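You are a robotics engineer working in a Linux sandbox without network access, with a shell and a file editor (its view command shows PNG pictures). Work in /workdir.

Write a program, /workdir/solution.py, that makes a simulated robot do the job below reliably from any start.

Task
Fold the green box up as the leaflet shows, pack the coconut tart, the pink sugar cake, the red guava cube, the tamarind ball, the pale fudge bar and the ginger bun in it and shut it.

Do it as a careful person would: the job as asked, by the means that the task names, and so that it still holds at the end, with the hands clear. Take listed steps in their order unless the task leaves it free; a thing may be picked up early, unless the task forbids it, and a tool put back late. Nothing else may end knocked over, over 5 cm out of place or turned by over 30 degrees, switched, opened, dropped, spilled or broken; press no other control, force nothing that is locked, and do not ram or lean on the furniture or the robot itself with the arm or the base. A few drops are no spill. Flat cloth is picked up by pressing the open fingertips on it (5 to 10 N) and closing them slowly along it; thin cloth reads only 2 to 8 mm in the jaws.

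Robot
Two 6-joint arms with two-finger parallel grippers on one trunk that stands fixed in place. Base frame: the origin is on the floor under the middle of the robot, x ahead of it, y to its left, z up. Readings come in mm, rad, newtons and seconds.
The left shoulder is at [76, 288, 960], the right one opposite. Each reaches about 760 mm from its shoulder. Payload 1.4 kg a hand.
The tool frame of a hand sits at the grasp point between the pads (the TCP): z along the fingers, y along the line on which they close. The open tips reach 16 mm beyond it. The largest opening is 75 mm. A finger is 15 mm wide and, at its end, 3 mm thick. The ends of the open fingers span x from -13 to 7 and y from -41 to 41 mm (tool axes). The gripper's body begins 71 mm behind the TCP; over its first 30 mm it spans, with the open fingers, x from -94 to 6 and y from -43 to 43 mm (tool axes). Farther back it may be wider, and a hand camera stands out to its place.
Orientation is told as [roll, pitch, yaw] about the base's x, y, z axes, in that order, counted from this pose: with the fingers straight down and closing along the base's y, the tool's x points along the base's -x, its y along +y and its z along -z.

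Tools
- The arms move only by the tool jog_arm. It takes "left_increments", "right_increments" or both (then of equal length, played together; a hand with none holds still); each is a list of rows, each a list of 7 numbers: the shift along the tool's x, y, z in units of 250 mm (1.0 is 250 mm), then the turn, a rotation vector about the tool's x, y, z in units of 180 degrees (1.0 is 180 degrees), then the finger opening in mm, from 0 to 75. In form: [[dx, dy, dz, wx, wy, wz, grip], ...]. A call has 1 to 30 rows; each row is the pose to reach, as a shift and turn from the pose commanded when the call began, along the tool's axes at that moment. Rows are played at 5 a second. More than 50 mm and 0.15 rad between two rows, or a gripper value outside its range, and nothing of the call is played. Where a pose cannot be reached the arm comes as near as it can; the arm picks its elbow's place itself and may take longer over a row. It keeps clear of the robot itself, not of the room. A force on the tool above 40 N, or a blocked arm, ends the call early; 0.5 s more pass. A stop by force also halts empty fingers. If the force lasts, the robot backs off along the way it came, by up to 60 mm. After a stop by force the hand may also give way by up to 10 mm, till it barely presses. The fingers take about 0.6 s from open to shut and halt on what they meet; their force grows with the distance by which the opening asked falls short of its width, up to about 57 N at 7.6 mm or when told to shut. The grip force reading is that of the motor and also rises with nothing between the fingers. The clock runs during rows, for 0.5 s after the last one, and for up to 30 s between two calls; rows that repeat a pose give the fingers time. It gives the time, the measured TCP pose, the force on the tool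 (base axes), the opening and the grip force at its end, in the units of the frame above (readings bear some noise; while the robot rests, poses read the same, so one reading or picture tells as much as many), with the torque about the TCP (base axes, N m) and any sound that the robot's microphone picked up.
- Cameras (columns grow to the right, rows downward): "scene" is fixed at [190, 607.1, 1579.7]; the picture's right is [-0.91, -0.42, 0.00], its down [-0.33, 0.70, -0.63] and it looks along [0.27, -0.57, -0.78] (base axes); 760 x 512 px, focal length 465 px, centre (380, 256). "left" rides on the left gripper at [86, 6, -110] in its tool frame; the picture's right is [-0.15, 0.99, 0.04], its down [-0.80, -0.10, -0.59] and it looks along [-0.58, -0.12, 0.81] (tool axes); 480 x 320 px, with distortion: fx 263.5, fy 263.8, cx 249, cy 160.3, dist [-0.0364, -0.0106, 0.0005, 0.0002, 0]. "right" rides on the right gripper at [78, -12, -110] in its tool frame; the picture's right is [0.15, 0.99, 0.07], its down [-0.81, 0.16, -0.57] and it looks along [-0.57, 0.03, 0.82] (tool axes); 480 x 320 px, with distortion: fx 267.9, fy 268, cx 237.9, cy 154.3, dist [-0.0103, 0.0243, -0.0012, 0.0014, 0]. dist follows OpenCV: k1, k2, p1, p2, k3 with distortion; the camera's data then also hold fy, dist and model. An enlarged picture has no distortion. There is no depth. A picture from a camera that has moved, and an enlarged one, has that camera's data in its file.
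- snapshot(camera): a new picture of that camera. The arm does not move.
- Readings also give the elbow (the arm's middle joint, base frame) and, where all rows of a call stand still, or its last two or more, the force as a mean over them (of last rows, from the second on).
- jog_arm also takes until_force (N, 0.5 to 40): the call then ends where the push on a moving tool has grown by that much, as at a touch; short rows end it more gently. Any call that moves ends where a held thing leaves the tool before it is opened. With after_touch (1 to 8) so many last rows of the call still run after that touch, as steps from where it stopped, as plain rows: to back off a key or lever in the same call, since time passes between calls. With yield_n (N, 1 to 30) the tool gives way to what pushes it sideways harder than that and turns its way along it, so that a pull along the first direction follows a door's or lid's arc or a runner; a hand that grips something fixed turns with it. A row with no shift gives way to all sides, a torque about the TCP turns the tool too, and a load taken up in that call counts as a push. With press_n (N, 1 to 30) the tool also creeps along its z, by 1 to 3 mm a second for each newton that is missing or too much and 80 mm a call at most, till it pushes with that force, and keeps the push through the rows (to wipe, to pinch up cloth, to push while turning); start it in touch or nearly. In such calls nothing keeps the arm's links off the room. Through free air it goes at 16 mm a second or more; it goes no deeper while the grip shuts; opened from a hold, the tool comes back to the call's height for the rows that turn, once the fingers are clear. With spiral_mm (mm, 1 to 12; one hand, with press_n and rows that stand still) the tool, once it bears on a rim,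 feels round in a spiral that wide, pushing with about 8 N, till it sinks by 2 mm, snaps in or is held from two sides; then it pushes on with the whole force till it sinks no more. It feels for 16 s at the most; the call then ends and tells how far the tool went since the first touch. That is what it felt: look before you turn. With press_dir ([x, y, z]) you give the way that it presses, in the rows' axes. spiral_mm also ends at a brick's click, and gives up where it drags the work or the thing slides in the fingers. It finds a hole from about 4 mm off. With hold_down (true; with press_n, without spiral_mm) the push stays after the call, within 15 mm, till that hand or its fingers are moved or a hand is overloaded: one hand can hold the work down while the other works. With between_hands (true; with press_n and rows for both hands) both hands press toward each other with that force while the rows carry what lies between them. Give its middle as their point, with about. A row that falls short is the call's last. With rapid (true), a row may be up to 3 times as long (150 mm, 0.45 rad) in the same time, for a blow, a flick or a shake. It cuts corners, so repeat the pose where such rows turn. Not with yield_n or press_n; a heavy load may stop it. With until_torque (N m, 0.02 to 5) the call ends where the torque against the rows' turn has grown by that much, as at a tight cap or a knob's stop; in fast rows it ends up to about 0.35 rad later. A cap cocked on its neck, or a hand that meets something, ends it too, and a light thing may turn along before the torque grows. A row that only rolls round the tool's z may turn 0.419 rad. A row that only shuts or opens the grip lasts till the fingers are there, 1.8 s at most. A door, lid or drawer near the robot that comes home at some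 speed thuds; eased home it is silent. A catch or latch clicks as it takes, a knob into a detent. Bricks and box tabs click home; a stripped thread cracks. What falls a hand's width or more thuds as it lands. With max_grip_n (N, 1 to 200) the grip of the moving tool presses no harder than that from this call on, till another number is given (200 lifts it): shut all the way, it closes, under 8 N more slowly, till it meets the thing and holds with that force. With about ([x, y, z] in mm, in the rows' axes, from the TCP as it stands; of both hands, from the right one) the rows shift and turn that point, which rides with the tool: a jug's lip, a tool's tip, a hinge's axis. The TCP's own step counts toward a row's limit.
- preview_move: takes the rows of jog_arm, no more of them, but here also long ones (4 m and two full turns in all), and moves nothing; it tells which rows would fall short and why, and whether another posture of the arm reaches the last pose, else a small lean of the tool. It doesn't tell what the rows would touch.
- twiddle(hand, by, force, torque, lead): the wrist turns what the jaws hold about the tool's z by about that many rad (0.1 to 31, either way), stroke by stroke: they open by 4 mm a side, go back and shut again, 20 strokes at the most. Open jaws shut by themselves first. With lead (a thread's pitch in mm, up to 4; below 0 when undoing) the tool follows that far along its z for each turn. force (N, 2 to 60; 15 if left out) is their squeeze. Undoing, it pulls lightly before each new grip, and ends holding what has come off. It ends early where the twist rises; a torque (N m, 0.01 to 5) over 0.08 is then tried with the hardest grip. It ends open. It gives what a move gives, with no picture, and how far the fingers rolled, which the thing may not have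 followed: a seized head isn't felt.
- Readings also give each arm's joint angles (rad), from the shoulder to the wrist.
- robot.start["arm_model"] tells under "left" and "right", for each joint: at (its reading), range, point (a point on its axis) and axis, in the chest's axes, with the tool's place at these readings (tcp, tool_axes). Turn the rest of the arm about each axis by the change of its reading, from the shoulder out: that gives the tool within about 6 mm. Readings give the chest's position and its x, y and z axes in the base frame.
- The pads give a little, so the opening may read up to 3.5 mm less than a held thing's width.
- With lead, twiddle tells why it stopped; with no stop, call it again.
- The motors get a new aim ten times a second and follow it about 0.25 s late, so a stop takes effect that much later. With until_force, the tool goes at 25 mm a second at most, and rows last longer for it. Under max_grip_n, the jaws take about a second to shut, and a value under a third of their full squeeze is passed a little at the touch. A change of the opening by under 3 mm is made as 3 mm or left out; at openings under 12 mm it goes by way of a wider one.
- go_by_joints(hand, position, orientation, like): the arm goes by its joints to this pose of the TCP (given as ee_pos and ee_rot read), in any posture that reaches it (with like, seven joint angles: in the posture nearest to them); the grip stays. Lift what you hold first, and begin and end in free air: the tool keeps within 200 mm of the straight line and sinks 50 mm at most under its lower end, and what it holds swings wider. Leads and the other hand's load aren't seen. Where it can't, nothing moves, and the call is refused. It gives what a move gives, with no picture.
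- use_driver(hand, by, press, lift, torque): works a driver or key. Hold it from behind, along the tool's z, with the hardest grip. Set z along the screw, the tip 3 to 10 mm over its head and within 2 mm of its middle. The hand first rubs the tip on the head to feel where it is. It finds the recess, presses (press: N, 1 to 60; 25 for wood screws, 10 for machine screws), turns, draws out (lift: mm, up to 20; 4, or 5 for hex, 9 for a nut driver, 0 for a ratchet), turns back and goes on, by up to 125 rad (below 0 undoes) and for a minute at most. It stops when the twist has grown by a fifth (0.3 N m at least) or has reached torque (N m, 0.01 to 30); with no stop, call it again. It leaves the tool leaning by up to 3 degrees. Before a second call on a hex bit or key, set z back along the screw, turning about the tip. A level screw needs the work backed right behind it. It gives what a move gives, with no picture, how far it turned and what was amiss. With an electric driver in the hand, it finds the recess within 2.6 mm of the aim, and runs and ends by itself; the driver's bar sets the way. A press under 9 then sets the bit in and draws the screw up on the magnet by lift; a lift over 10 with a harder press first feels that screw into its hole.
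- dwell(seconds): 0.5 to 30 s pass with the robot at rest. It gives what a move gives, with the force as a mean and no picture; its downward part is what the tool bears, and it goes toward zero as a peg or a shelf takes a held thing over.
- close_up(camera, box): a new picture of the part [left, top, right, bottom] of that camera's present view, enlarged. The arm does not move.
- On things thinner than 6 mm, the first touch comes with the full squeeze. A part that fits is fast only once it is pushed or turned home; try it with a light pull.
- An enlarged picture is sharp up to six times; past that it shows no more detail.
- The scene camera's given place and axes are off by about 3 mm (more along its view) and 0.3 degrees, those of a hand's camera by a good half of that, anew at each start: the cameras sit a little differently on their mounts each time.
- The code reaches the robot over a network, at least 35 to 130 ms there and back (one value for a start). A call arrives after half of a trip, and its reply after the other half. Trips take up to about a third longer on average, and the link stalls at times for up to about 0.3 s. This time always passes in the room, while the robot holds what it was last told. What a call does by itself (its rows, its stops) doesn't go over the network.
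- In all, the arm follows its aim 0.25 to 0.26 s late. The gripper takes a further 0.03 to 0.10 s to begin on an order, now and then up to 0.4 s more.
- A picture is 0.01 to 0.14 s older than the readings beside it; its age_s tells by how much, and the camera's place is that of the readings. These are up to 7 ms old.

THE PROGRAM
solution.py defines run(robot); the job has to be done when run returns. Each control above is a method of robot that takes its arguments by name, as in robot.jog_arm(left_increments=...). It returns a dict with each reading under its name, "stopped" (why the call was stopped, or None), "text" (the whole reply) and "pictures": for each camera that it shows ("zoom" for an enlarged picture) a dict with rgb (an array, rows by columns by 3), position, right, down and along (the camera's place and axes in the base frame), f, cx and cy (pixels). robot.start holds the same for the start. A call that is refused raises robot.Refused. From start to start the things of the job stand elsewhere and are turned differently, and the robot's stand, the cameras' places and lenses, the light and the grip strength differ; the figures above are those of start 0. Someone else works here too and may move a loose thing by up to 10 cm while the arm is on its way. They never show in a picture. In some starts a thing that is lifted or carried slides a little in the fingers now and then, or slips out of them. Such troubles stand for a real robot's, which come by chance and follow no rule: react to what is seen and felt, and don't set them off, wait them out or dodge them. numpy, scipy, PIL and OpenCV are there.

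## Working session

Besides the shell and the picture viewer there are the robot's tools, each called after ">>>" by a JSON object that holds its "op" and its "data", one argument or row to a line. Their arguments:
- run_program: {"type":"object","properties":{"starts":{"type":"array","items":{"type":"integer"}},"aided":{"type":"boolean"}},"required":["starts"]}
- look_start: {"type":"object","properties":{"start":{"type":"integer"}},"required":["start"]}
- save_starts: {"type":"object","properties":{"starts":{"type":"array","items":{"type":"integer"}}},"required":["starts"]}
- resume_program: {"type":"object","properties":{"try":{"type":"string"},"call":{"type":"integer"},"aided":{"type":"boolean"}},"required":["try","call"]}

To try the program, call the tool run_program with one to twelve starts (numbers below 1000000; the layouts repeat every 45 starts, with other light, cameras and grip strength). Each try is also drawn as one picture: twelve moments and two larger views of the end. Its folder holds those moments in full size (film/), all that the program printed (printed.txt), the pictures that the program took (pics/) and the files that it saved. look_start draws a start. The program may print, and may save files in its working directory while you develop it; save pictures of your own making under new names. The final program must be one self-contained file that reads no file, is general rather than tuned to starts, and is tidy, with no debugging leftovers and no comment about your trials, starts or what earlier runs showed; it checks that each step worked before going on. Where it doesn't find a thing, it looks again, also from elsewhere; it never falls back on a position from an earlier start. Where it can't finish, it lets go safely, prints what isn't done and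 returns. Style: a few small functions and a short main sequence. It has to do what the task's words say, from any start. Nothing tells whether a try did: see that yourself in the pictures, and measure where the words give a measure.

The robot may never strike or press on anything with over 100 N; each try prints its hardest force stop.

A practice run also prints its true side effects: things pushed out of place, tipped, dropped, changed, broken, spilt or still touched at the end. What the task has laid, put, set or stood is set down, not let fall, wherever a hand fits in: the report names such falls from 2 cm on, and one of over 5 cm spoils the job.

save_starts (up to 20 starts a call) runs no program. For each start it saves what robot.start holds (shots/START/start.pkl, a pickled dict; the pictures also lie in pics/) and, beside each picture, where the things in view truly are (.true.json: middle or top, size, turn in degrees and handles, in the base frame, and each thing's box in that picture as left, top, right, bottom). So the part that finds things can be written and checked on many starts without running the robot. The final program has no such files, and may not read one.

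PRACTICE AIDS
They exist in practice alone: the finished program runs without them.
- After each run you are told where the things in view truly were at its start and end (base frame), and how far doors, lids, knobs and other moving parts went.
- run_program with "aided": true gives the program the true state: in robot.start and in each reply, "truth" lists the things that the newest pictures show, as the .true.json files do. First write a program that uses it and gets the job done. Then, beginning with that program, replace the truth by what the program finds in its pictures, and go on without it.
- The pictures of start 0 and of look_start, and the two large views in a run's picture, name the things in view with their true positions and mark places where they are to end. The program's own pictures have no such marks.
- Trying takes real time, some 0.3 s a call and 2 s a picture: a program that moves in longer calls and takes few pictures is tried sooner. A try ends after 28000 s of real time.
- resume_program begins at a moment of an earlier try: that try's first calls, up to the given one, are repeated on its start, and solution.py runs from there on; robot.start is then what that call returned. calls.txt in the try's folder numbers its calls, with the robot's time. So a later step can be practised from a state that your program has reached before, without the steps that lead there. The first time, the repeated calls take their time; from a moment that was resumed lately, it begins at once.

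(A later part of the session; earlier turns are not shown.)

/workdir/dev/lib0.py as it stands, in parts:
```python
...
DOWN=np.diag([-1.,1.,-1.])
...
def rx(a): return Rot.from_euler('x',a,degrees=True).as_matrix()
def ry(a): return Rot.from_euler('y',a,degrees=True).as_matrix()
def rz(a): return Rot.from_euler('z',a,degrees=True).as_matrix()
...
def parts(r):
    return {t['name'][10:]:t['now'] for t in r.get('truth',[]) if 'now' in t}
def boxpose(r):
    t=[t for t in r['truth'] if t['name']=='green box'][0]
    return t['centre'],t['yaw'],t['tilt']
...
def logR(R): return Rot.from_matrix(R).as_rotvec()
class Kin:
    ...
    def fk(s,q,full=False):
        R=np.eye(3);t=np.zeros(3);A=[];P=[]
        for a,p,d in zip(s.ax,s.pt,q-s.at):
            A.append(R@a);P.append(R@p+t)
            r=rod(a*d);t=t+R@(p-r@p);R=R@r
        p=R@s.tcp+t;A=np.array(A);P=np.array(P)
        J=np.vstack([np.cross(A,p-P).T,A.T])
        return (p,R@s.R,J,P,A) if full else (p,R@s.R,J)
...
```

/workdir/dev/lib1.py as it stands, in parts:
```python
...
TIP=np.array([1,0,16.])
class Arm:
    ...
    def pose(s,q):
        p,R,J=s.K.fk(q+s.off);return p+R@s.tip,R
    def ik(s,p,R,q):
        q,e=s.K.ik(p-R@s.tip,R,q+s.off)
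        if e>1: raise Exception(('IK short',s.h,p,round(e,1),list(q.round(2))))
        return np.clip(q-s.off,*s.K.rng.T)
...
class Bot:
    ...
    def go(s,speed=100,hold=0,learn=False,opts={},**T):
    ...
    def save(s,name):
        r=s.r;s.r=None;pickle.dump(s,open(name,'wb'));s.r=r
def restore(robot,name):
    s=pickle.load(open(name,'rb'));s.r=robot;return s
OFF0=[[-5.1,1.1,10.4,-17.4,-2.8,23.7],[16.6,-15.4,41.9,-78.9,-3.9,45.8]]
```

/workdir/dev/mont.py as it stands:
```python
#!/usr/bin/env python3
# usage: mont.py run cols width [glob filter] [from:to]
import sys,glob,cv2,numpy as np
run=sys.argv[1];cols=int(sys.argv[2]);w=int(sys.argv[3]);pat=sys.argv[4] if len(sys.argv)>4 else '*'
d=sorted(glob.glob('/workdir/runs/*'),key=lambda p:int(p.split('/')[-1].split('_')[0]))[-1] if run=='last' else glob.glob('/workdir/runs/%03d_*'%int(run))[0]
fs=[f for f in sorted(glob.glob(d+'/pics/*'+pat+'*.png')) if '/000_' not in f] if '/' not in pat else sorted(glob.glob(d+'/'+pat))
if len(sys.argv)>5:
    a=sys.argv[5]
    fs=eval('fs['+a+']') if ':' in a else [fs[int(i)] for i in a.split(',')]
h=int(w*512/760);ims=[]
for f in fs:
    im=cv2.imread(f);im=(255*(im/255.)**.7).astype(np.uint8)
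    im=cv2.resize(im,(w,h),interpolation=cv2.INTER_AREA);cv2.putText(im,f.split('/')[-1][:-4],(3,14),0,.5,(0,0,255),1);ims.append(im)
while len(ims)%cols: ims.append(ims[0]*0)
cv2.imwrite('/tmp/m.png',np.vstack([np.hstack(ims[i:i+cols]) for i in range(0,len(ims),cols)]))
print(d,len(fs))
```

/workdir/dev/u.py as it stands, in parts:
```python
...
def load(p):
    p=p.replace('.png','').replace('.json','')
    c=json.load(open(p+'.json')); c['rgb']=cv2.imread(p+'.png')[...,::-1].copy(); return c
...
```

View /tmp/m.png

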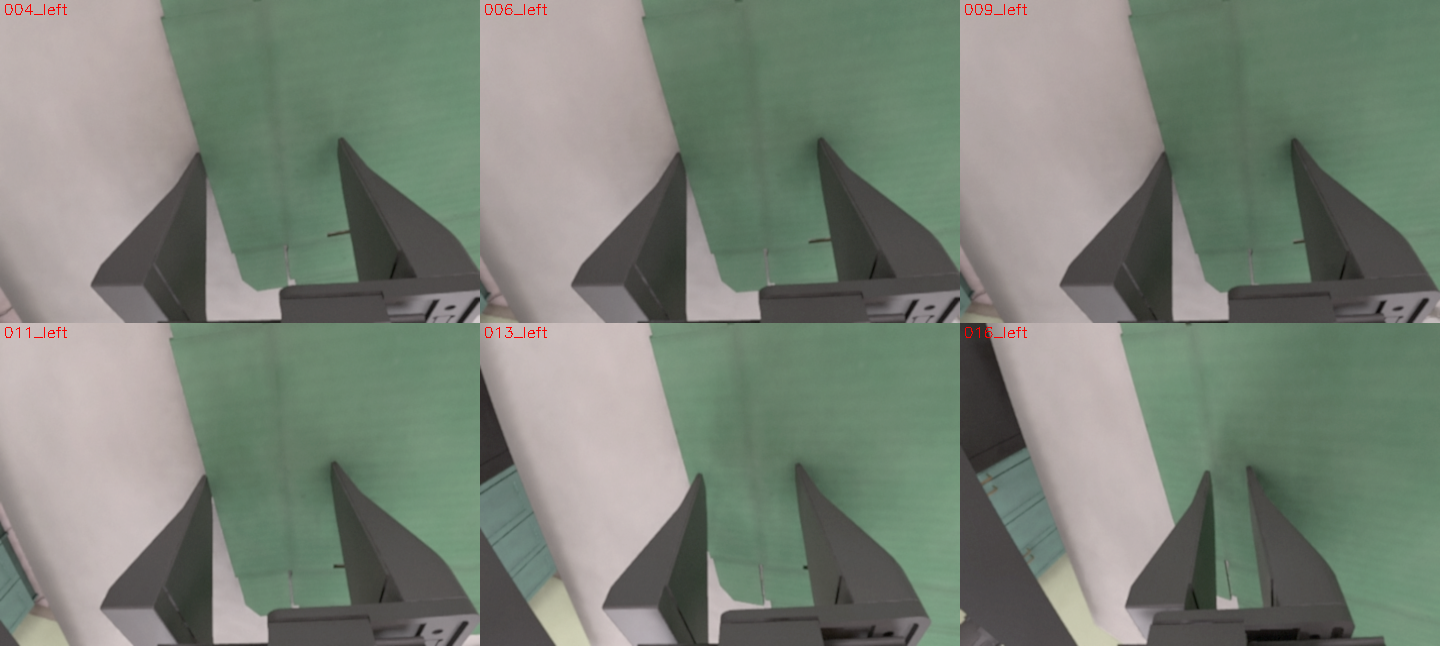

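```bash
cd /workdir; cat > solution.py <<'E'
import sys,os
sys.path.insert(0,'/workdir/dev')
from lib1 import *
def run(robot):
    b=Bot(robot,OFF0)
    B=rz(19.1);O=np.array([428,93,736.3])
    W=lambda x,y,z:O+B@np.array([x,y,z])
    a=b.A['left']
    def st(tag):
        r=robot.snapshot(camera='left');c,y,t=boxpose(r)
        p,R=a.pose(a.q)
        print(tag,B.T@(p-O),round(np.degrees(np.arcsin(R[2,1])),1),B.T@b.last['left_force'],b.last['left_gripper_width'],b.last['left_grasp_force'],parts(r).get('left side'),(B.T@(c-O))[:2])
        return c,y
    s=-1
    T=lambda t:B@ry(-s*t)@rz(-90)@DOWN
    out=np.sign((T(0)[:,1]@B[:,0])*s)
    for G,P in((14,20),(22,25)):
        a.tip=TIP+[0,out*37.5,0]
        b.go(left=[(W(s*158,0,60),T(-6),75),(W(s*159,0,12),T(-6))],learn=True)
        b.go(left=[(W(s*157,0,0),T(-6),75,[0,0,-2]),(W(s*150,0,0),T(-6),75,B@[-s*1,0,-2])],speed=20,hold=2)
        a.tip=TIP.copy()
        b.go(left=(W(s*112,0,1.5),T(-2.2),75,[0,0,-P]),speed=20,hold=3)
        a.g=0
        b.go(left=(None,None,0,[0,0,-P]),hold=5,opts=dict(max_grip_n=G));st('shut')
        a.tip=TIP+[0,-out*b.last['left_gripper_width']/2,0]
        for t in(2,6,10,14,18,24,30):
            b.go(left=(None,T(t),0,[0,0,-P]),speed=25,hold=1);st(t)
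            if b.last['left_gripper_width']<20:break
        a.g=75
        b.go(left=(None,None,75,[0,0,-3]),hold=3)
        b.go(left=(a.pose(a.qd)[0]+[0,0,60],None,75));c,y=st('up')
        O[:2]=c[:2];B=rz(y)
E
```

```text
(no output)
```

>>> {"op": "run_program", "data": {
  "starts": [0],
  "aided": true
}}

```text
start 0: the program ran to its end; ended at 47 s after 36 calls; force stops 0; side effects: none; picture: runs/019_start0/film.png
truly, at the start (base frame, mm): green box middle [428.0, 93.0, 738.0], turned 19.0 degrees; coconut tart middle [664.0, -187.0, 751.0], turned -24.0 degrees; green box inside top [427.0, 95.0, 739.0], turned 19.0 degrees; pink sugar cake middle [620.0, -255.0, 752.0], turned -53.0 degrees; red guava cube middle [514.0, -202.0, 752.0], turned 165.0 degrees; tamarind ball middle [566.0, -325.0, 753.0], turned 88.0 degrees; pale fudge bar middle [590.0, -146.0, 750.0], turned -166.0 degrees; ginger bun middle [499.0, -278.0, 752.0], turned 173.0 degrees; green box left side middle [307.0, 51.0, 738.0], turned to 0.0 degrees (shut 90.0, open 0.0); green box left back ear middle [273.0, 149.0, 738.0], turned to 0.0 degrees (shut 90.0, open 0.0); green box left front ear middle [341.0, -48.0, 738.0], turned to 0.0 degrees (shut 90.0, open 0.0); green box back wall middle [394.0, 191.0, 738.0], turned to -0.0 degrees (shut 90.0, open 0.0); green box front wall middle [462.0, -4.0, 738.0], turned to -0.0 degrees (shut 90.0, open 0.0); green box wall top middle [470.0, -28.0, 738.0], turned to -0.0 degrees (shut 90.0, open 0.0); green box left lid wing middle [249.0, 248.0, 738.0], turned to 0.0 degrees (shut 90.0, open 0.0); green box inner wall middle [478.0, -51.0, 738.0], turned to 0.0 degrees (shut 90.0, open 0.0)
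truly, at the end (base frame, mm): green box middle [422.0, 93.0, 738.0], turned 19.0 degrees; coconut tart middle [664.0, -187.0, 751.0], turned -24.0 degrees; green box inside top [421.0, 95.0, 739.0], turned 19.0 degrees; pink sugar cake middle [620.0, -255.0, 752.0], turned -53.0 degrees; red guava cube middle [514.0, -202.0, 752.0], turned 165.0 degrees; tamarind ball middle [566.0, -325.0, 753.0], turned 88.0 degrees; pale fudge bar middle [590.0, -146.0, 750.0], turned -166.0 degrees; ginger bun middle [499.0, -278.0, 752.0], turned 173.0 degrees; green box left side middle [301.0, 51.0, 739.0], turned to 3.2 degrees (shut 90.0, open 0.0); green box left front ear middle [335.0, -48.0, 739.0], turned to -0.0 degrees (shut 90.0, open 0.0); green box left back ear middle [267.0, 148.0, 739.0], turned to 0.0 degrees (shut 90.0, open 0.0); green box front wall middle [456.0, -4.0, 738.0], turned to 0.0 degrees (shut 90.0, open 0.0); green box back wall middle [388.0, 191.0, 738.0], turned to -0.0 degrees (shut 90.0, open 0.0); green box wall top middle [464.0, -28.0, 738.0], turned to -0.0 degrees (shut 90.0, open 0.0); green box inner wall middle [472.0, -51.0, 738.0], turned to -0.0 degrees (shut 90.0, open 0.0); green box left lid wing middle [243.0, 247.0, 738.0], turned to 0.0 degrees (shut 90.0, open 0.0)
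truly, parts that move: green box left side turns from 90 (shut) to 0 (open) degrees: 0 at the start, 0 to 18.3 on the way, 3.2 at the end; green box left back ear turns from 90 (shut) to 0 (open) degrees: 0 at the start, 0 to 0 on the way, 0 at the end; green box left front ear turns from 90 (shut) to 0 (open) degrees: 0 at the start, 0 to 0 on the way, -0 at the end; green box back wall turns from 90 (shut) to 0 (open) degrees: -0 at the start, -0 to 0.1 on the way, -0 at the end; green box front wall turns from 90 (shut) to 0 (open) degrees: -0 at the start, -0 to 0.1 on the way, 0 at the end; green box wall top turns from 90 (shut) to 0 (open) degrees: -0 at the start, -0 to -0 on the way, -0 at the end; green box left lid wing turns from 90 (shut) to 0 (open) degrees: 0 at the start, 0 to 0 on the way, 0 at the end; green box inner wall turns from 90 (shut) to 0 (open) degrees: 0 at the start, 0 to 0 on the way, -0 at the end
shut [-113.8    6.4   -1.1] 1.3 [-2.6  2.5 20.3] 73.3 8.0 0.0 [0.3 0.9]
2 [-77.2   7.3  -0.6] -1.8 [-2.   1.4 20.5] 72.8 15.5 4.8 [0.3 0.9]
6 [-76.9   7.4  -0.5] -5.6 [-3.7  1.9 21.1] 72.4 13.0 11.8 [0.3 0.9]
10 [-76.3   7.6  -0.5] -9.3 [-3.2  0.7 20.6] 71.9 9.8 18.3 [0.3 0.9]
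14 [-72.2   7.3  -2.3] -13.7 [-1.4  1.5 19.3] 55.2 0.0 3.8 [-1.9  0.7]
18 [-68.2   6.   -5.4] -17.3 [ 0.7  0.6 18.9] 33.0 0.1 3.8 [-6.3  0.1]
24 [-66.7   7.3 -13.9] -23.4 [ 3.  -1.5 13.3] 0.0 10.2 3.8 [-16.1  -0.8]
up [-74.3  -7.5  61.1] -24.6 [-1.7 -1.2 -2.4] 74.8 0.1 3.8 [-14.9  -0.1]
shut [-116.5    3.9   -2. ] 1.2 [-4.8 -0.3 27.5] 68.4 19.8 3.9 [0. 0.]
2 [-82.8   3.7  -1.1] -2.8 [-3.1 -0.1 26.2] 68.2 18.3 9.2 [0. 0.]
6 [-87.7   5.4  -2.1] -8.4 [-2.  -2.2 23.6] 58.5 11.5 15.5 [0. 0.]
10 [-92.1   3.9  -3.8] -14.2 [ 3.7 -2.1 22.5] 36.7 0.1 4.9 [2.2 0.3]
14 [-86.1   6.8  -7.6] -17.0 [ 1.3 -0.7 21.6] 13.4 0.0 3.2 [-1.6  1.6]
up [-80.   -6.8  61.4] -14.9 [-0.9 -0.  -2.7] 74.8 0.1 3.2 [9.2 2.3]
```

```bash
cd /workdir; cat > solution.py <<'E'
import sys,os
sys.path.insert(0,'/workdir/dev')
from lib1 import *
def run(robot):
    b=Bot(robot,OFF0)
    B=rz(19.1);O=np.array([428,93,736.3])
    W=lambda x,y,z:O+B@np.array([x,y,z])
    a=b.A['left']
    def st(tag):
        r=robot.snapshot(camera='left');c,y,t=boxpose(r)
        p,R=a.pose(a.q)
        print(tag,B.T@(p-O),round(np.degrees(np.arcsin(R[2,1])),1),B.T@b.last['left_force'],b.last['left_gripper_width'],b.last['left_grasp_force'],parts(r).get('left side'),(B.T@(c-O))[:2])
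        return c,y
    s=-1
    T=lambda t:B@ry(-s*t)@rz(-90)@DOWN
    out=np.sign((T(0)[:,1]@B[:,0])*s)
    G,P=14,22
    a.tip=TIP+[0,out*37.5,0]
    b.go(left=[(W(s*158,0,60),T(-6),75),(W(s*159,0,12),T(-6))],learn=True)
    b.go(left=[(W(s*157,0,0),T(-6),75,[0,0,-2]),(W(s*150,0,0),T(-6),75,B@[-s*1,0,-2])],speed=20,hold=2)
    a.tip=TIP.copy()
    b.go(left=(W(s*112,0,1.5),T(-2.2),75,[0,0,-P]),speed=20,hold=3)
    for ts in((2,6,9,12,15,18,21,24,27,30),(3,6,9,12,15,18,21,24,27)):
        a.g=0
        b.go(left=(None,None,0,[0,0,-P]),hold=5,opts=dict(max_grip_n=G));st('shut')
        a.tip=TIP+[0,-out*b.last['left_gripper_width']/2,0];p=a.pose(a.qd)[0]
        for t in ts:
            G+=.02
            a.tip=TIP+[0,-out*b.last['left_gripper_width']/2,0]
            b.go(left=(p,T(t),0,[0,0,-P]),speed=25,hold=1,opts=dict(max_grip_n=G));st(t)
            if b.last['left_gripper_width']<20:break
        a.g=75
        b.go(left=(None,None,75,[0,0,-3]),hold=3)
        b.go(left=(a.pose(a.qd)[0]+[0,0,20],None,75));c,y=st('up')
        O[:2]=c[:2];B=rz(y)
        a.tip=TIP.copy()
        b.go(left=(W(s*112,0,15),T(-2.2),75))
        b.go(left=(W(s*112,0,1.5),T(-2.2),75,[0,0,-P]),speed=20,hold=3)
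E
```

```text
(no output)
```

>>> {"op": "run_program", "data": {
  "starts": [0],
  "aided": true
}}

```text
start 0: the program ran to its end; ended at 56 s after 49 calls; force stops 0; side effects: sweet box is still touched; picture: runs/020_start0/film.png
truly, at the start (base frame, mm): green box middle [428.0, 93.0, 738.0], turned 19.0 degrees; coconut tart middle [664.0, -187.0, 751.0], turned -24.0 degrees; green box inside top [427.0, 95.0, 739.0], turned 19.0 degrees; pink sugar cake middle [620.0, -255.0, 752.0], turned -53.0 degrees; red guava cube middle [514.0, -202.0, 752.0], turned 165.0 degrees; tamarind ball middle [566.0, -325.0, 753.0], turned 88.0 degrees; pale fudge bar middle [590.0, -146.0, 750.0], turned -166.0 degrees; ginger bun middle [499.0, -278.0, 752.0], turned 173.0 degrees; green box left side middle [307.0, 51.0, 738.0], turned to 0.0 degrees (shut 90.0, open 0.0); green box left back ear middle [273.0, 149.0, 738.0], turned to 0.0 degrees (shut 90.0, open 0.0); green box left front ear middle [341.0, -48.0, 738.0], turned to 0.0 degrees (shut 90.0, open 0.0); green box back wall middle [394.0, 191.0, 738.0], turned to -0.0 degrees (shut 90.0, open 0.0); green box front wall middle [462.0, -4.0, 738.0], turned to -0.0 degrees (shut 90.0, open 0.0); green box wall top middle [470.0, -28.0, 738.0], turned to -0.0 degrees (shut 90.0, open 0.0); green box left lid wing middle [249.0, 248.0, 738.0], turned to 0.0 degrees (shut 90.0, open 0.0); green box inner wall middle [478.0, -51.0, 738.0], turned to 0.0 degrees (shut 90.0, open 0.0)
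truly, at the end (base frame, mm): green box middle [434.0, 98.0, 738.0], turned 20.0 degrees; coconut tart middle [664.0, -187.0, 751.0], turned -24.0 degrees; green box inside top [434.0, 100.0, 739.0], turned 20.0 degrees; pink sugar cake middle [620.0, -255.0, 752.0], turned -53.0 degrees; red guava cube middle [514.0, -202.0, 752.0], turned 165.0 degrees; tamarind ball middle [566.0, -325.0, 753.0], turned 88.0 degrees; pale fudge bar middle [590.0, -146.0, 750.0], turned -166.0 degrees; ginger bun middle [499.0, -278.0, 752.0], turned 173.0 degrees; green box left side middle [315.0, 54.0, 744.0], turned to 15.1 degrees (shut 90.0, open 0.0); green box left back ear middle [280.0, 151.0, 743.0], turned to 0.0 degrees (shut 90.0, open 0.0); green box left front ear middle [352.0, -44.0, 744.0], turned to 0.0 degrees (shut 90.0, open 0.0); green box back wall middle [399.0, 195.0, 738.0], turned to 0.1 degrees (shut 90.0, open 0.0); green box front wall middle [470.0, 2.0, 738.0], turned to 0.1 degrees (shut 90.0, open 0.0); green box wall top middle [479.0, -22.0, 738.0], turned to 0.0 degrees (shut 90.0, open 0.0); green box left lid wing middle [253.0, 249.0, 738.0], turned to 0.0 degrees (shut 90.0, open 0.0); green box inner wall middle [487.0, -45.0, 738.0], turned to -0.0 degrees (shut 90.0, open 0.0)
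truly, parts that move: green box left side turns from 90 (shut) to 0 (open) degrees: 0 at the start, 0 to 42.1 on the way, 15.1 at the end; green box left back ear turns from 90 (shut) to 0 (open) degrees: 0 at the start, 0 to 0 on the way, 0 at the end; green box left front ear turns from 90 (shut) to 0 (open) degrees: 0 at the start, 0 to 0 on the way, 0 at the end; green box back wall turns from 90 (shut) to 0 (open) degrees: -0 at the start, -0 to 0.1 on the way, 0.1 at the end; green box front wall turns from 90 (shut) to 0 (open) degrees: -0 at the start, -0 to 0.1 on the way, 0.1 at the end; green box wall top turns from 90 (shut) to 0 (open) degrees: -0 at the start, -0 to -0 on the way, 0 at the end; green box left lid wing turns from 90 (shut) to 0 (open) degrees: 0 at the start, 0 to 0 on the way, 0 at the end; green box inner wall turns from 90 (shut) to 0 (open) degrees: 0 at the start, 0 to 0 on the way, -0 at the end
shut [-113.2    4.8   -1.6] 1.2 [-1.6  0.8 22.6] 73.7 11.1 -0.0 [0.3 0.9]
2 [-76.7   5.5  -0.7] -1.7 [-2.7  0.8 22.3] 73.5 10.4 4.6 [0.3 0.9]
6 [-76.2   6.   -1.1] -5.4 [-3.2 -0.2 22.5] 73.0 16.7 11.4 [0.3 0.9]
9 [-76.    5.8  -0.7] -8.2 [-3.9  0.1 22.1] 72.6 14.3 16.5 [0.3 0.9]
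12 [-75.6   5.8  -0.7] -11.5 [-1.9  0.2 21.2] 71.9 9.9 22.3 [0.3 0.9]
15 [-70.3   5.4  -3.4] -15.0 [-0.1  0.3 19.8] 45.3 0.1 6.3 [-3.2  0. ]
18 [-75.2   5.6  -4. ] -19.2 [-0.3  0.  19.3] 22.0 0.1 6.3 [-6.3  0.1]
21 [-77.8   6.   -4.1] -22.6 [ 1.1 -2.9 19.3] 0.0 0.1 6.3 [-9.5  0.1]
up [-84.2   4.3  22.6] -24.6 [-0.  -0.1 -3.7] 74.8 0.1 6.3 [-6.9  1.3]
shut [-119.     7.2   -1.6] 1.4 [-1.9 -0.3 27.5] 66.0 9.7 7.1 [-2.2 -0.3]
3 [-85.6   6.9  -0.7] -4.3 [-3.1  1.2 23. ] 65.3 14.2 16.2 [-2.2 -0.3]
6 [-85.4   7.3  -0.4] -7.1 [-3.2  0.7 23.4] 64.9 11.9 20.9 [-2.2 -0.3]
9 [-85.4   7.2  -0.4] -9.9 [-3.4  1.3 22.9] 64.2 8.8 25.4 [-2.2 -0.3]
12 [-86.7   7.1  -0.8] -13.5 [-2.4 -0.2 23.9] 61.2 8.9 30.6 [-2.2 -0.3]
15 [-92.    7.9  -1.1] -18.2 [-1.7 -0.8 18.5] 51.5 6.4 34.2 [-2.2 -0.3]
18 [-101.2    9.3   -1.1] -23.2 [-3.2  0.1 15.6] 40.3 3.3 32.2 [ 1.  -0.3]
21 [-105.8    9.3    1.2] -26.9 [-4.7 -1.3 20. ] 38.5 9.3 35.7 [ 1.  -0.3]
24 [-106.6    9.5    0.9] -30.3 [-7.2 -0.5 20.4] 38.5 9.6 39.0 [ 1.  -0.3]
27 [-106.3    9.3    0.8] -33.2 [-6.  -1.6 19.5] 38.5 9.8 42.1 [ 1.  -0.3]
up [-87.4   1.3  26.9] -29.5 [ 1.3 -1.3 -1.6] 75.0 0.0 15.1 [14.2  1.7]
```

```bash
cd /workdir; mkdir -p states; cat >> dev/lib1.py <<'E'
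def _key(r): return '/workdir/states/%s_%s.pkl'%(r['t'],'_'.join(str(v) for v in r['left_ee_pos']+r['right_ee_pos']))
_go=Bot.go
def _go2(s,*a,**k):
    r=_go(s,*a,**k);sc=s.scene;s.scene={k:v for k,v in sc.items() if k!='rgb'};s.save(_key(r));return r
Bot.go=_go2
def getbot(robot,offs=OFF0):
    return restore(robot,_key(robot.start)) if robot.start['t']>0 else Bot(robot,offs)
E
cat > solution.py <<'E'
import sys,os
sys.path.insert(0,'/workdir/dev')
from lib1 import *
def run(robot):
    b=getbot(robot)
    B=rz(19.1);O=np.array([428,93,736.3])
    W=lambda x,y,z:O+B@np.array([x,y,z])
    a=b.A['left']
    def st(tag):
        r=robot.snapshot(camera='left');c,y,t=boxpose(r)
        p,R=a.pose(a.q)
        print(tag,B.T@(p-O),round(np.degrees(np.arcsin(R[2,1])),1),B.T@b.last['left_force'],b.last['left_gripper_width'],b.last['left_grasp_force'],parts(r).get('left side'),(B.T@(c-O)),t)
        return c,y
    s=-1
    T=lambda t:B@ry(-s*t)@rz(-90)@DOWN
    out=np.sign((T(0)[:,1]@B[:,0])*s)
    P=24
    a.tip=TIP+[0,out*37.5,0]
    b.go(left=[(W(s*158,0,60),T(-6),75),(W(s*159,0,12),T(-6))],learn=True)
    b.go(left=[(W(s*157,0,0),T(-6),75,[0,0,-2]),(W(s*150,0,0),T(-6),75,B@[-s*1,0,-2])],speed=20,hold=2)
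    a.tip=TIP.copy()
    b.go(left=(W(s*112,0,1.5),T(-2.2),75,[0,0,-P]),speed=20,hold=3)
    def pose(al,d):
        E=42.5*np.array([np.cos(np.radians(al)),np.sin(np.radians(al))]);I=np.array([-d,3]);m=(E+I)/2;v=E-I
        return (W(s*(106.5+m[0]),0,m[1]),T(np.degrees(np.arctan2(v[1],v[0]))),np.linalg.norm(v)-2,[0,0,-P])
    b.go(left=pose(0,28),hold=2,speed=20);st('shut')
    b.go(left=[pose(10,24),pose(20,20),pose(30,16),pose(40,12),pose(48,9)],speed=40);st('48')
    p=a.pose(a.qd)[0]
    b.go(left=[(p+[0,0,30],None,60),(p+[0,0,60],T(0),60)]);c,y=st('up')
    O[:2]=c[:2];B=rz(y)
    a.tip=TIP+[0,out*20,0]
    b.go(left=[(W(s*160,0,40),T(-38),40),(W(s*160,0,8),T(-38),40)])
    b.go(left=[(W(s*156,0,2),None,40,[0,0,-1]),(W(s*135,0,2),None,40,[0,0,-1])],speed=20);st('under')
    a.tip=TIP.copy()
    b.go(left=(W(s*130,0,6),None,0),speed=20,hold=3);st('pinch')
E
```

```text
(no output)
```

>>> {"op": "run_program", "data": {
  "starts": [0],
  "aided": true
}}

```text
start 0: the program ran to its end; ended at 23 s after 14 calls; force stops 0; side effects: sweet box left side is still touched; picture: runs/021_start0/film.png
truly, at the start (base frame, mm): green box middle [428.0, 93.0, 738.0], turned 19.0 degrees; coconut tart middle [664.0, -187.0, 751.0], turned -24.0 degrees; green box inside top [427.0, 95.0, 739.0], turned 19.0 degrees; pink sugar cake middle [620.0, -255.0, 752.0], turned -53.0 degrees; red guava cube middle [514.0, -202.0, 752.0], turned 165.0 degrees; tamarind ball middle [566.0, -325.0, 753.0], turned 88.0 degrees; pale fudge bar middle [590.0, -146.0, 750.0], turned -166.0 degrees; ginger bun middle [499.0, -278.0, 752.0], turned 173.0 degrees; green box left side middle [307.0, 51.0, 738.0], turned to 0.0 degrees (shut 90.0,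 open 0.0); green box left back ear middle [273.0, 149.0, 738.0], turned to 0.0 degrees (shut 90.0, open 0.0); green box left front ear middle [341.0, -48.0, 738.0], turned to 0.0 degrees (shut 90.0, open 0.0); green box back wall middle [394.0, 191.0, 738.0], turned to -0.0 degrees (shut 90.0, open 0.0); green box front wall middle [462.0, -4.0, 738.0], turned to -0.0 degrees (shut 90.0, open 0.0); green box wall top middle [470.0, -28.0, 738.0], turned to -0.0 degrees (shut 90.0, open 0.0); green box left lid wing middle [249.0, 248.0, 738.0], turned to 0.0 degrees (shut 90.0, open 0.0); green box inner wall middle [478.0, -51.0, 738.0], turned to 0.0 degrees (shut 90.0, open 0.0)
truly, at the end (base frame, mm): green box middle [445.0, 101.0, 738.0], turned 19.0 degrees; coconut tart middle [664.0, -187.0, 751.0], turned -24.0 degrees; green box inside top [445.0, 102.0, 739.0], turned 19.0 degrees; pink sugar cake middle [620.0, -255.0, 752.0], turned -53.0 degrees; red guava cube middle [514.0, -202.0, 752.0], turned 165.0 degrees; tamarind ball middle [566.0, -325.0, 753.0], turned 88.0 degrees; pale fudge bar middle [590.0, -146.0, 750.0], turned -166.0 degrees; ginger bun middle [499.0, -278.0, 752.0], turned 173.0 degrees; green box left side middle [324.0, 60.0, 741.0], turned to 9.5 degrees (shut 90.0, open 0.0); green box left back ear middle [292.0, 157.0, 741.0], turned to 0.0 degrees (shut 90.0, open 0.0); green box left front ear middle [358.0, -40.0, 741.0], turned to 0.0 degrees (shut 90.0, open 0.0); green box back wall middle [413.0, 199.0, 738.0], turned to -0.0 degrees (shut 90.0, open 0.0); green box front wall middle [478.0, 3.0, 738.0], turned to 0.0 degrees (shut 90.0, open 0.0); green box wall top middle [486.0, -21.0, 738.0], turned to -0.0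 degrees (shut 90.0, open 0.0); green box left lid wing middle [268.0, 257.0, 738.0], turned to 0.0 degrees (shut 90.0, open 0.0); green box inner wall middle [494.0, -44.0, 738.0], turned to -0.0 degrees (shut 90.0, open 0.0)
truly, parts that move: green box left side turns from 90 (shut) to 0 (open) degrees: 0 at the start, 0 to 9.5 on the way, 9.5 at the end; green box left back ear turns from 90 (shut) to 0 (open) degrees: 0 at the start, 0 to 0 on the way, 0 at the end; green box left front ear turns from 90 (shut) to 0 (open) degrees: 0 at the start, 0 to 0 on the way, 0 at the end; green box back wall turns from 90 (shut) to 0 (open) degrees: -0 at the start, -0 to -0 on the way, -0 at the end; green box front wall turns from 90 (shut) to 0 (open) degrees: -0 at the start, -0 to 0.1 on the way, 0 at the end; green box wall top turns from 90 (shut) to 0 (open) degrees: -0 at the start, -0 to -0 on the way, -0 at the end; green box left lid wing turns from 90 (shut) to 0 (open) degrees: 0 at the start, 0 to 0 on the way, 0 at the end; green box inner wall turns from 90 (shut) to 0 (open) degrees: 0 at the start, 0 to 0 on the way, -0 at the end
shut [-118.5    8.2   -2.2] 1.4 [ 3.8 -4.6 22.4] 68.2 0.3 -0.0 [1.3 0.6 1.7] 0
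48 [-111.2    8.9   13.6] -36.1 [-1.5 -1.  21.3] 45.5 0.0 6.5 [3.5 0.9 1.7] 0
up [-120.8   -1.    74.3] -1.0 [ 3.8 -7.3 -0.5] 59.8 0.1 6.5 [3.5 0.9 1.7] 0
under [-149.5    0.2    2. ] 36.0 [-2.  -2.1 -1.2] 39.8 0.1 6.5 [0.  0.  1.7] 0
pinch [-130.     0.8    6.2] 38.0 [0.7 2.2 3.5] 6.8 7.8 9.5 [15.2  1.1  1.7] 0
```

```bash
cd /workdir; python3 dev/mont.py last 3 480 left 2:5
```

```text
/workdir/runs/021_start0 3
```

View /tmp/m.png

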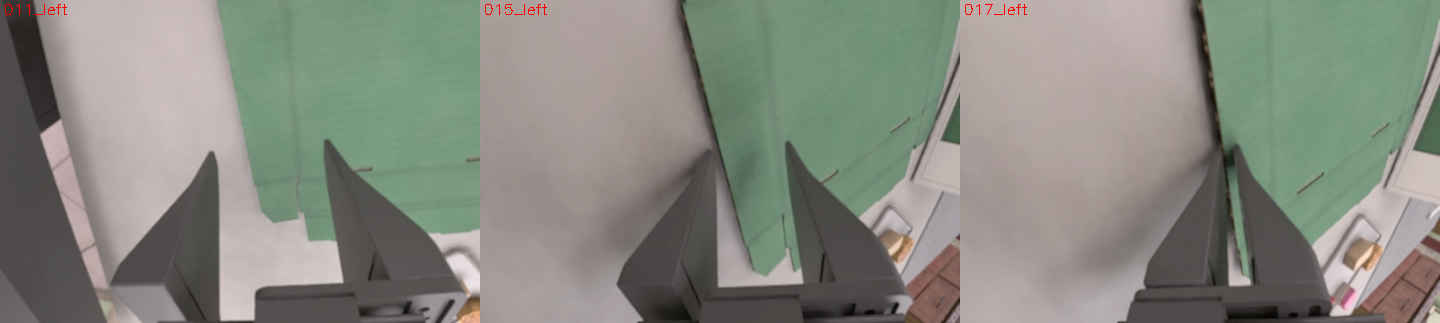

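```bash
cd /workdir; cat > solution.py <<'E'
import sys,os
sys.path.insert(0,'/workdir/dev')
from lib1 import *
def run(robot):
    b=Bot(robot,np.zeros((2,6)))
    rng=np.random.default_rng(0);log=[]
    b.go(left=([330,300,900],DOWN,0),right=([330,-300,900],DOWN,0),speed=200)
    cur={h:a.K.fk(a.qc)[:2] for h,a in b.A.items()}
    t0=time.time()
    while len(log)<400 and time.time()-t0<400:
        c=np.array([rng.uniform(280,430),rng.uniform(-40,40),rng.uniform(760,800)])
        an=rng.uniform(-70,70);d=rz(an)@[0,1,0]+[0,0,rng.uniform(-.3,.3)]
        A={};Q={};ok=True
        for h,s in(('left',1),('right',-1)):
            a=b.A[h]
            R=rx(-s*rng.uniform(-10,50))@ry(rng.uniform(-40,25))@rz(-s*rng.uniform(-30,130))@DOWN
            ps=[c+s*d*x for x in np.linspace(125,0,26)];q=a.qd;Q[h]=[]
            for p in ps:
                q,e=a.K.ik(p,R,q);Q[h].append(q)
                if e>.5 or (np.abs(q[:,None]-a.K.rng)<.06).any(): ok=False;break
            if not ok:break
            p0,R0=cur[h]
            A[h+'_increments']=[[*map(float,R0.T@(p-p0)/250),*map(float,logR(R0.T@R)/np.pi),0.] for p in ps]
        if not ok: continue
        try: r=robot.preview_move(**A)
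        except robot.Refused as e: print(e);break
        log.append((Q,r['text']))
        if len(log)<3: print(r.keys(),r['text'][:600])
    pickle.dump(({k:v for k,v in robot.start.items() if k!='pictures'},log),open('log.pkl','wb'));print(len(log),time.time()-t0)
E
```

```text
(no output)
```

>>> {"op": "run_program", "data": {
  "starts": [0],
  "aided": true
}}

```text
start 0: the program ran to its end; ended at 31 s after 401 calls; force stops 0; side effects: none; picture: runs/022_start0/film.png
truly, at the start (base frame, mm): green box middle [428.0, 93.0, 738.0], turned 19.0 degrees; coconut tart middle [664.0, -187.0, 751.0], turned -24.0 degrees; green box inside top [427.0, 95.0, 739.0], turned 19.0 degrees; pink sugar cake middle [620.0, -255.0, 752.0], turned -53.0 degrees; red guava cube middle [514.0, -202.0, 752.0], turned 165.0 degrees; tamarind ball middle [566.0, -325.0, 753.0], turned 88.0 degrees; pale fudge bar middle [590.0, -146.0, 750.0], turned -166.0 degrees; ginger bun middle [499.0, -278.0, 752.0], turned 173.0 degrees; green box left side middle [307.0, 51.0, 738.0], turned to 0.0 degrees (shut 90.0, open 0.0); green box left back ear middle [273.0, 149.0, 738.0], turned to 0.0 degrees (shut 90.0, open 0.0); green box left front ear middle [341.0, -48.0, 738.0], turned to 0.0 degrees (shut 90.0, open 0.0); green box back wall middle [394.0, 191.0, 738.0], turned to -0.0 degrees (shut 90.0, open 0.0); green box front wall middle [462.0, -4.0, 738.0], turned to -0.0 degrees (shut 90.0, open 0.0); green box wall top middle [470.0, -28.0, 738.0], turned to -0.0 degrees (shut 90.0, open 0.0); green box left lid wing middle [249.0, 248.0, 738.0], turned to 0.0 degrees (shut 90.0, open 0.0); green box inner wall middle [478.0, -51.0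, 738.0], turned to 0.0 degrees (shut 90.0, open 0.0)
truly, at the end (base frame, mm): green box middle [428.0, 93.0, 738.0], turned 19.0 degrees; coconut tart middle [664.0, -187.0, 751.0], turned -24.0 degrees; green box inside top [427.0, 95.0, 739.0], turned 19.0 degrees; pink sugar cake middle [620.0, -255.0, 752.0], turned -53.0 degrees; red guava cube middle [514.0, -202.0, 752.0], turned 165.0 degrees; tamarind ball middle [566.0, -325.0, 753.0], turned 88.0 degrees; pale fudge bar middle [590.0, -146.0, 750.0], turned -166.0 degrees; ginger bun middle [499.0, -278.0, 752.0], turned 173.0 degrees; green box lid middle [362.0, 284.0, 738.0], turned to 0.0 degrees (shut 90.0, open 0.0); green box lid flap middle [331.0, 372.0, 738.0], turned to 0.0 degrees (shut 90.0, open 0.0); green box left lid wing middle [249.0, 248.0, 738.0], turned to 0.0 degrees (shut 90.0, open 0.0); green box back wall middle [394.0, 191.0, 738.0], turned to -0.0 degrees (shut 90.0, open 0.0); green box right lid wing middle [473.0, 325.0, 738.0], turned to 0.0 degrees (shut 90.0, open 0.0); green box left back ear middle [273.0, 149.0, 738.0], turned to 0.0 degrees (shut 90.0, open 0.0); green box right back ear middle [515.0, 232.0, 738.0], turned to 0.0 degrees (shut 90.0, open 0.0); green box left front ear middle [341.0, -48.0, 738.0], turned to 0.0 degrees (shut 90.0, open 0.0)
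truly, parts that move: green box left side turns from 90 (shut) to 0 (open) degrees: 0 at the start, 0 to 0 on the way, 0 at the end; green box left back ear turns from 90 (shut) to 0 (open) degrees: 0 at the start, 0 to 0 on the way, 0 at the end; green box left front ear turns from 90 (shut) to 0 (open) degrees: 0 at the start, 0 to 0 on the way, 0 at the end; green box back wall turns from 90 (shut) to 0 (open) degrees: -0 at the start, -0 to -0 on the way, -0 at the end; green box front wall turns from 90 (shut) to 0 (open) degrees: -0 at the start, -0 to -0 on the way, -0 at the end; green box wall top turns from 90 (shut) to 0 (open) degrees: -0 at the start, -0 to -0 on the way, -0 at the end; green box left lid wing turns from 90 (shut) to 0 (open) degrees: 0 at the start, 0 to 0 on the way, 0 at the end; green box inner wall turns from 90 (shut) to 0 (open) degrees: 0 at the start, 0 to 0 on the way, 0 at the end
dict_keys(['stopped', 'text', 'every row is in reach', 'truth', 'pictures']) every row is in reach
dict_keys(['stopped', 'text', 'left hand would fall short', 'right hand would fall short', 'truth', 'pictures']) left hand would fall short: row 1, 2, 3, 4, 5, 6, 7, 8, 9, 10, 11, 12, 13, 14, 15, 16, 17, 18, 19, 20, 21, 22, 23, 24, 25, 26 (row 1: the arm would meet the robot's body; short by 85.0 mm and 0.227 rad; another posture of the arm reaches the last pose)
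right hand would fall short: row 13, 14, 15, 16, 17, 18, 19, 20, 21, 22, 23, 24, 25, 26 (row 13: the arm would meet the robot's body; short by 8.0 mm and 0.0 rad; no clear posture reaches the last pose from here; it does with the tool turned by [0.07, 0.489, 0.192] rad about the base axes)
400 108.15270900726318
```

```bash
cd /workdir/dev; cat > keep.py <<'E'
from lib0 import *
import re,collections
np.set_printoptions(linewidth=200,suppress=True,precision=1)
st,log=pickle.load(open('/workdir/runs/022_start0/log.pkl','rb'))
K={h:Kin(st,h) for h in('left','right')}
D=[];C=collections.Counter()
for Q,t in log:
    m=re.findall(r'(left|right) hand would fall short: .*?\(row (\d+): ([^;]*);',t)
    m=sorted([(int(r)-1,h,w) for h,r,w in m])
    C[m[0][2] if m else 'ok']+=1
    D.append((Q,m))
if __name__=='__main__':
    print(C)
    p,R,J,P,A=K['left'].fk(K['left'].at,True);print(P,A,(P-p)@R)
    n=0
    for Q,m in D:
        if m and 'body' in m[0][2] and m[0][0]>0:
            i,h,w=m[0];p,R,J,P,A=K[h].fk(Q[h][i],True);print(h,p,R[:,2].round(2)*10,R[:,0].round(2)*10,P[3],P[4],Q[h][i].round(2));n+=1
            if n>14:break
    d=[np.linalg.norm(K['left'].fk(Q['left'][m[0][0]])[0]-K['right'].fk(Q['right'][m[0][0]])[0]) for Q,m in D if m and 'other' in m[0][2]]
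    print(np.percentile(d,[0,10,25,50,75,90,100]))
E
python3 keep.py
```

```text
Counter({'ok': 243, "the arm would meet the robot's body": 91, 'the arm would meet the other arm': 66})
[[  60.   300.1  919.2]
 [  76.   288.1  960.1]
 [ 165.9  220.9 1199.1]
 [ 367.7   70.1 1188.2]
 [ 399.9   46.  1114.6]
 [ 368.8   69.8 1078.9]] [[ 0.   0.  -1. ]
 [ 0.6  0.8  0. ]
 [ 0.6  0.8  0. ]
 [ 0.6  0.8  0. ]
 [ 0.8 -0.6  0. ]
 [-0.  -0.   1. ]] [[ 271.4  223.6   25.2]
 [ 254.6  212.1  -15.5]
 [ 160.1  147.5 -253.5]
 [ -44.4    0.7 -240.3]
 [ -76.1  -23.  -166.4]
 [ -44.     0.  -131. ]]
left [306.9   4.8 777.2] [ 5.  -4.4 -7.4] [-8.1  0.7 -5.8] [226.6 112.6 981.8] [278.9  53.7 952.9] [ 0.8  0.4  2.5 -0.5  1.6  0.6]
left [313.9  22.5 777.6] [ 5.5 -0.8 -8.3] [-8.3 -0.7 -5.5] [ 238.7   64.6 1006.1] [279.6  10.7 956.7] [0.9 0.4 2.2 0.  2.  0.9]
left [287.  147.2 767.3] [ 5.8 -2.2 -7.8] [4.6 8.8 0.9] [145.8 179.1 954.5] [188.5 118.8 914.9] [ 0.9  0.4  2.9 -0.7  1.9 -1.2]
left [290.9 120.2 818.2] [ 5.6 -1.1 -8.2] [-7.3  4.1 -5.5] [ 205.3  146.7 1043.7] [253.9  95.3 998.6] [0.8 0.1 2.5 0.  1.9 0.3]
left [306.7   9.3 791.5] [ 5.8 -6.1 -5.4] [-7.4 -1.2 -6.6] [199.5 160.8 950. ] [258.6 101.7 943.4] [ 0.8  0.5  2.7 -1.   1.5  0.7]
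[  0.   20.1  43.8  75.7 130.8 173.9 253.2]
```

```bash
cd /workdir/dev; cat > keep2.py <<'E'
from keep import *
from scipy.optimize import minimize,differential_evolution
names=['upper','fore','wrist','motor','rail','tip','fing','stalk','cam']
def pts(k,q):
    p,R,J,P,A=k.fk(q,True);T=lambda *v:p+R@np.array(v,float)
    w=T(-44,0,-166)
    S=[(P[1],P[2]),(P[2],P[3]),(P[3],w),(w,T(-44,0,-100)),(T(-80,0,-70),T(-10,0,-70)),(T(0,0,10),T(-5,0,-10)),(T(-10,0,-35),T(-50,0,-45)),(T(0,0,-100),T(50,0,-120)),(T(85,0,-110),T(92,0,-125))]
    return np.array([np.linspace(a,b,10) for a,b in S])
M=[];Y=[]
for Q,m in D:
    if m and 'other' not in m[0][2]: continue
    for i,y in([(m[0][0],1),(m[0][0]-1,0)] if m else [(25,0),(18,0)]):
        if i<0: continue
        a,b=pts(K['left'],Q['left'][i]),pts(K['right'],Q['right'][i])
        M.append(np.linalg.norm(a[:,None,:,None]-b[None,:,None,:],axis=-1).min((2,3)));Y.append(y)
M=np.array(M);Y=np.array(Y)
gap=lambda r:(M-r[:,None]-r[None]).min((1,2))
f=lambda r:np.maximum(0,gap(r)*(2*Y-1)).sum()
o=differential_evolution(f,[(-10,80)]*9,seed=0,maxiter=200)
print(dict(zip(names,o.x.round())),o.fun)
g=gap(o.x);print(np.sort(g[Y==1]).round(),np.sort(g[Y==0])[:60].round())
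G=(M-o.x[:,None]-o.x[None])[Y==1];print(collections.Counter(tuple(names[i] for i in np.unravel_index(x.argmin(),x.shape)) for x in G))
E
python3 keep2.py
```

```text
{'upper': np.float64(-0.0), 'fore': np.float64(7.0), 'wrist': np.float64(-3.0), 'motor': np.float64(-10.0), 'rail': np.float64(5.0), 'tip': np.float64(0.0), 'fing': np.float64(3.0), 'stalk': np.float64(-2.0), 'cam': np.float64(20.0)} 2809.314740986222
[ -3.  -0.  -0.   4.   5.   5.   6.   7.   9.  10.  11.  14.  14.  15.  16.  16.  17.  18.  20.  21.  22.  22.  23.  26.  26.  29.  29.  30.  31.  31.  34.  34.  35.  35.  36.  36.  37.  38.  39.
  40.  40.  40.  41.  43.  43.  44.  44.  46.  52.  52.  59.  61.  65.  66.  70.  76.  82.  82.  82.  83.  83.  92.  97. 102. 112. 112.] [-17.  -8.  -7.  -7.  -7.  -6.  -6.  -6.  -6.  -6.  -6.  -6.  -6.  -5.  -5.  -5.  -5.  -5.  -4.  -4.  -4.  -4.  -4.  -4.  -4.  -4.  -4.  -4.  -4.  -3.  -3.  -3.  -3.  -3.  -2.  -2.  -2.  -2.  -2.
  -2.  -2.  -1.  -1.  -1.  -1.  -1.  -0.  -0.  -0.  -0.  -0.  -0.  -0.  -0.  -0.  -0.  -0.  -0.  -0.  -0.]
Counter({('rail', 'rail'): 22, ('tip', 'tip'): 14, ('fing', 'rail'): 7, ('fing', 'fing'): 6, ('rail', 'fing'): 4, ('cam', 'rail'): 2, ('rail', 'cam'): 2, ('cam', 'cam'): 2, ('motor', 'cam'): 1, ('fore', 'fore'): 1, ('cam', 'fing'): 1, ('cam', 'stalk'): 1, ('tip', 'fing'): 1, ('fing', 'tip'): 1, ('stalk', 'rail'): 1})
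```

```bash
cd /workdir/dev; sed -i 's/\[(-10,80)\]\*9/[(10,80)]*4+[(-200,60)]*5/' keep2.py; python3 keep2.py
```

```text
{'upper': np.float64(44.0), 'fore': np.float64(10.0), 'wrist': np.float64(10.0), 'motor': np.float64(10.0), 'rail': np.float64(5.0), 'tip': np.float64(0.0), 'fing': np.float64(3.0), 'stalk': np.float64(-103.0), 'cam': np.float64(14.0)} 3009.903342181731
[ -2.  -0.  -0.  -0.   4.   5.   5.   5.   5.   7.  11.  12.  13.  14.  15.  17.  19.  19.  21.  26.  26.  27.  27.  29.  29.  30.  31.  31.  33.  33.  35.  35.  35.  36.  36.  37.  37.  38.  38.
  39.  39.  40.  40.  42.  43.  43.  44.  47.  49.  53.  59.  61.  65.  67.  70.  71.  72.  77.  79.  82.  83.  91.  93. 102. 102. 106.] [-19. -19. -19. -18. -17. -16. -16. -15. -13. -12. -12. -11.  -9.  -8.  -8.  -8.  -8.  -8.  -7.  -7.  -7.  -7.  -7.  -6.  -6.  -6.  -6.  -6.  -6.  -5.  -5.  -5.  -5.  -5.  -5.  -5.  -4.  -4.  -4.
  -4.  -4.  -4.  -4.  -4.  -4.  -3.  -3.  -3.  -3.  -3.  -3.  -3.  -3.  -3.  -3.  -2.  -2.  -2.  -2.  -2.]
Counter({('rail', 'rail'): 15, ('tip', 'tip'): 14, ('rail', 'motor'): 8, ('motor', 'rail'): 6, ('fing', 'fing'): 4, ('fing', 'rail'): 3, ('cam', 'rail'): 3, ('rail', 'fing'): 3, ('motor', 'cam'): 2, ('rail', 'cam'): 2, ('wrist', 'fore'): 1, ('cam', 'fing'): 1, ('tip', 'fing'): 1, ('cam', 'cam'): 1, ('fing', 'tip'): 1, ('cam', 'motor'): 1})
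```

```bash
cd /workdir/dev; cat > keep3.py <<'E'
exec(open('keep2.py').read().split('M=[]')[0])
def dist(Q,i,j):
    a,b=pts(K['left'],Q['left'][i]),pts(K['right'],Q['right'][j]);return np.linalg.norm(a[:,None,:,None]-b[None,:,None,:],axis=-1).min((2,3))
print(names)
M=np.array([dist(Q,25,25) for Q,m in D if not m]);print(M.min(0).round())
print(collections.Counter(tuple((h,w[-8:]) for i,h,w in m) for Q,m in D))
print([[(i,h[0]) for i,h,w in m] for Q,m in D if m and 'other' in m[0][2]][:40])
print([[(i,h[0]) for i,h,w in m] for Q,m in D if m and 'body' in m[0][2]][:40])
M=np.array([dist(Q,m[0][0],m[0][0]) for Q,m in D if m and 'other' in m[0][2]]);print(M.max(0).round())
E
python3 keep3.py
```

```text
['upper', 'fore', 'wrist', 'motor', 'rail', 'tip', 'fing', 'stalk', 'cam']
[[256. 104. 104. 159. 232. 314. 269. 233. 238.]
 [143.  12.  12.  70. 123. 212. 162. 112.  81.]
 [143.  12.   3.   5.  66. 161. 104.  42.  22.]
 [182.  65.   5.   4.   4.  98.  42.   4.   8.]
 [224. 119.  66.   7.   1.  60.   4.   2.  34.]
 [305. 210. 161.  98.  60.   0.  25.  89. 128.]
 [260. 158. 105.  42.   5.  25.   0.  33.  72.]
 [210. 112.  46.   3.   3.  89.  33.   2.  17.]
 [180.  89.  21.   6.  33. 128.  72.  34.  23.]]
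Counter({(): 243, (('left', 'ther arm'),): 50, (('left', "t's body"),): 42, (('right', "t's body"),): 25, (('right', 'ther arm'),): 14, (('right', "t's body"), ('left', 'ther arm')): 13, (('left', "t's body"), ('right', "t's body")): 5, (('left', "t's body"), ('right', 'ther arm')): 4, (('right', "t's body"), ('left', "t's body")): 2, (('left', 'ther arm'), ('right', 'ther arm')): 1, (('right', 'ther arm'), ('left', 'ther arm')): 1})
[[(12, 'l')], [(16, 'l')], [(18, 'r')], [(22, 'r')], [(23, 'r')], [(19, 'l')], [(23, 'l')], [(23, 'l')], [(11, 'r')], [(5, 'l')], [(17, 'l')], [(12, 'l')], [(0, 'l'), (0, 'r')], [(15, 'r')], [(16, 'r')], [(8, 'l')], [(8, 'l')], [(18, 'l')], [(22, 'l')], [(1, 'l')], [(24, 'l')], [(24, 'l')], [(13, 'l')], [(9, 'r')], [(20, 'l')], [(21, 'l')], [(7, 'l')], [(3, 'l')], [(18, 'l')], [(25, 'r')], [(18, 'l')], [(12, 'l')], [(12, 'l')], [(15, 'l')], [(13, 'r')], [(23, 'l')], [(15, 'l')], [(19, 'l')], [(12, 'l')], [(16, 'l')]]
[[(0, 'l'), (12, 'r')], [(0, 'r'), (19, 'l')], [(0, 'l'), (20, 'r')], [(0, 'l')], [(0, 'l'), (22, 'r')], [(0, 'r'), (8, 'l')], [(0, 'l'), (25, 'r')], [(0, 'l')], [(0, 'r'), (10, 'l')], [(0, 'r')], [(0, 'l'), (0, 'r')], [(0, 'r')], [(0, 'r'), (24, 'l')], [(0, 'r')], [(0, 'l'), (11, 'r')], [(0, 'l')], [(0, 'l')], [(0, 'r'), (25, 'l')], [(0, 'r')], [(0, 'l')], [(16, 'l')], [(0, 'l')], [(0, 'l')], [(0, 'l')], [(0, 'l')], [(0, 'l')], [(0, 'r'), (16, 'l')], [(14, 'l')], [(0, 'r')], [(0, 'l')], [(0, 'r')], [(0, 'l')], [(0, 'r')], [(0, 'r')], [(0, 'r'), (15, 'l')], [(0, 'l')], [(1, 'l')], [(0, 'l')], [(7, 'l')], [(0, 'l')]]
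[[439. 390. 410. 435. 464. 509. 485. 465. 545.]
 [396. 224. 206. 196. 239. 326. 272. 267. 333.]
 [415. 221. 186. 170. 187. 258. 206. 203. 276.]
 [446. 221. 178. 152. 159. 229. 180. 187. 271.]
 [454. 263. 195. 152. 147. 206. 160. 193. 276.]
 [523. 316. 253. 226. 227. 242. 230. 251. 324.]
 [477. 288. 223. 176. 178. 217. 186. 208. 293.]
 [467. 267. 221. 188. 194. 238. 208. 229. 310.]
 [533. 350. 304. 269. 261. 320. 283. 308. 387.]]
```

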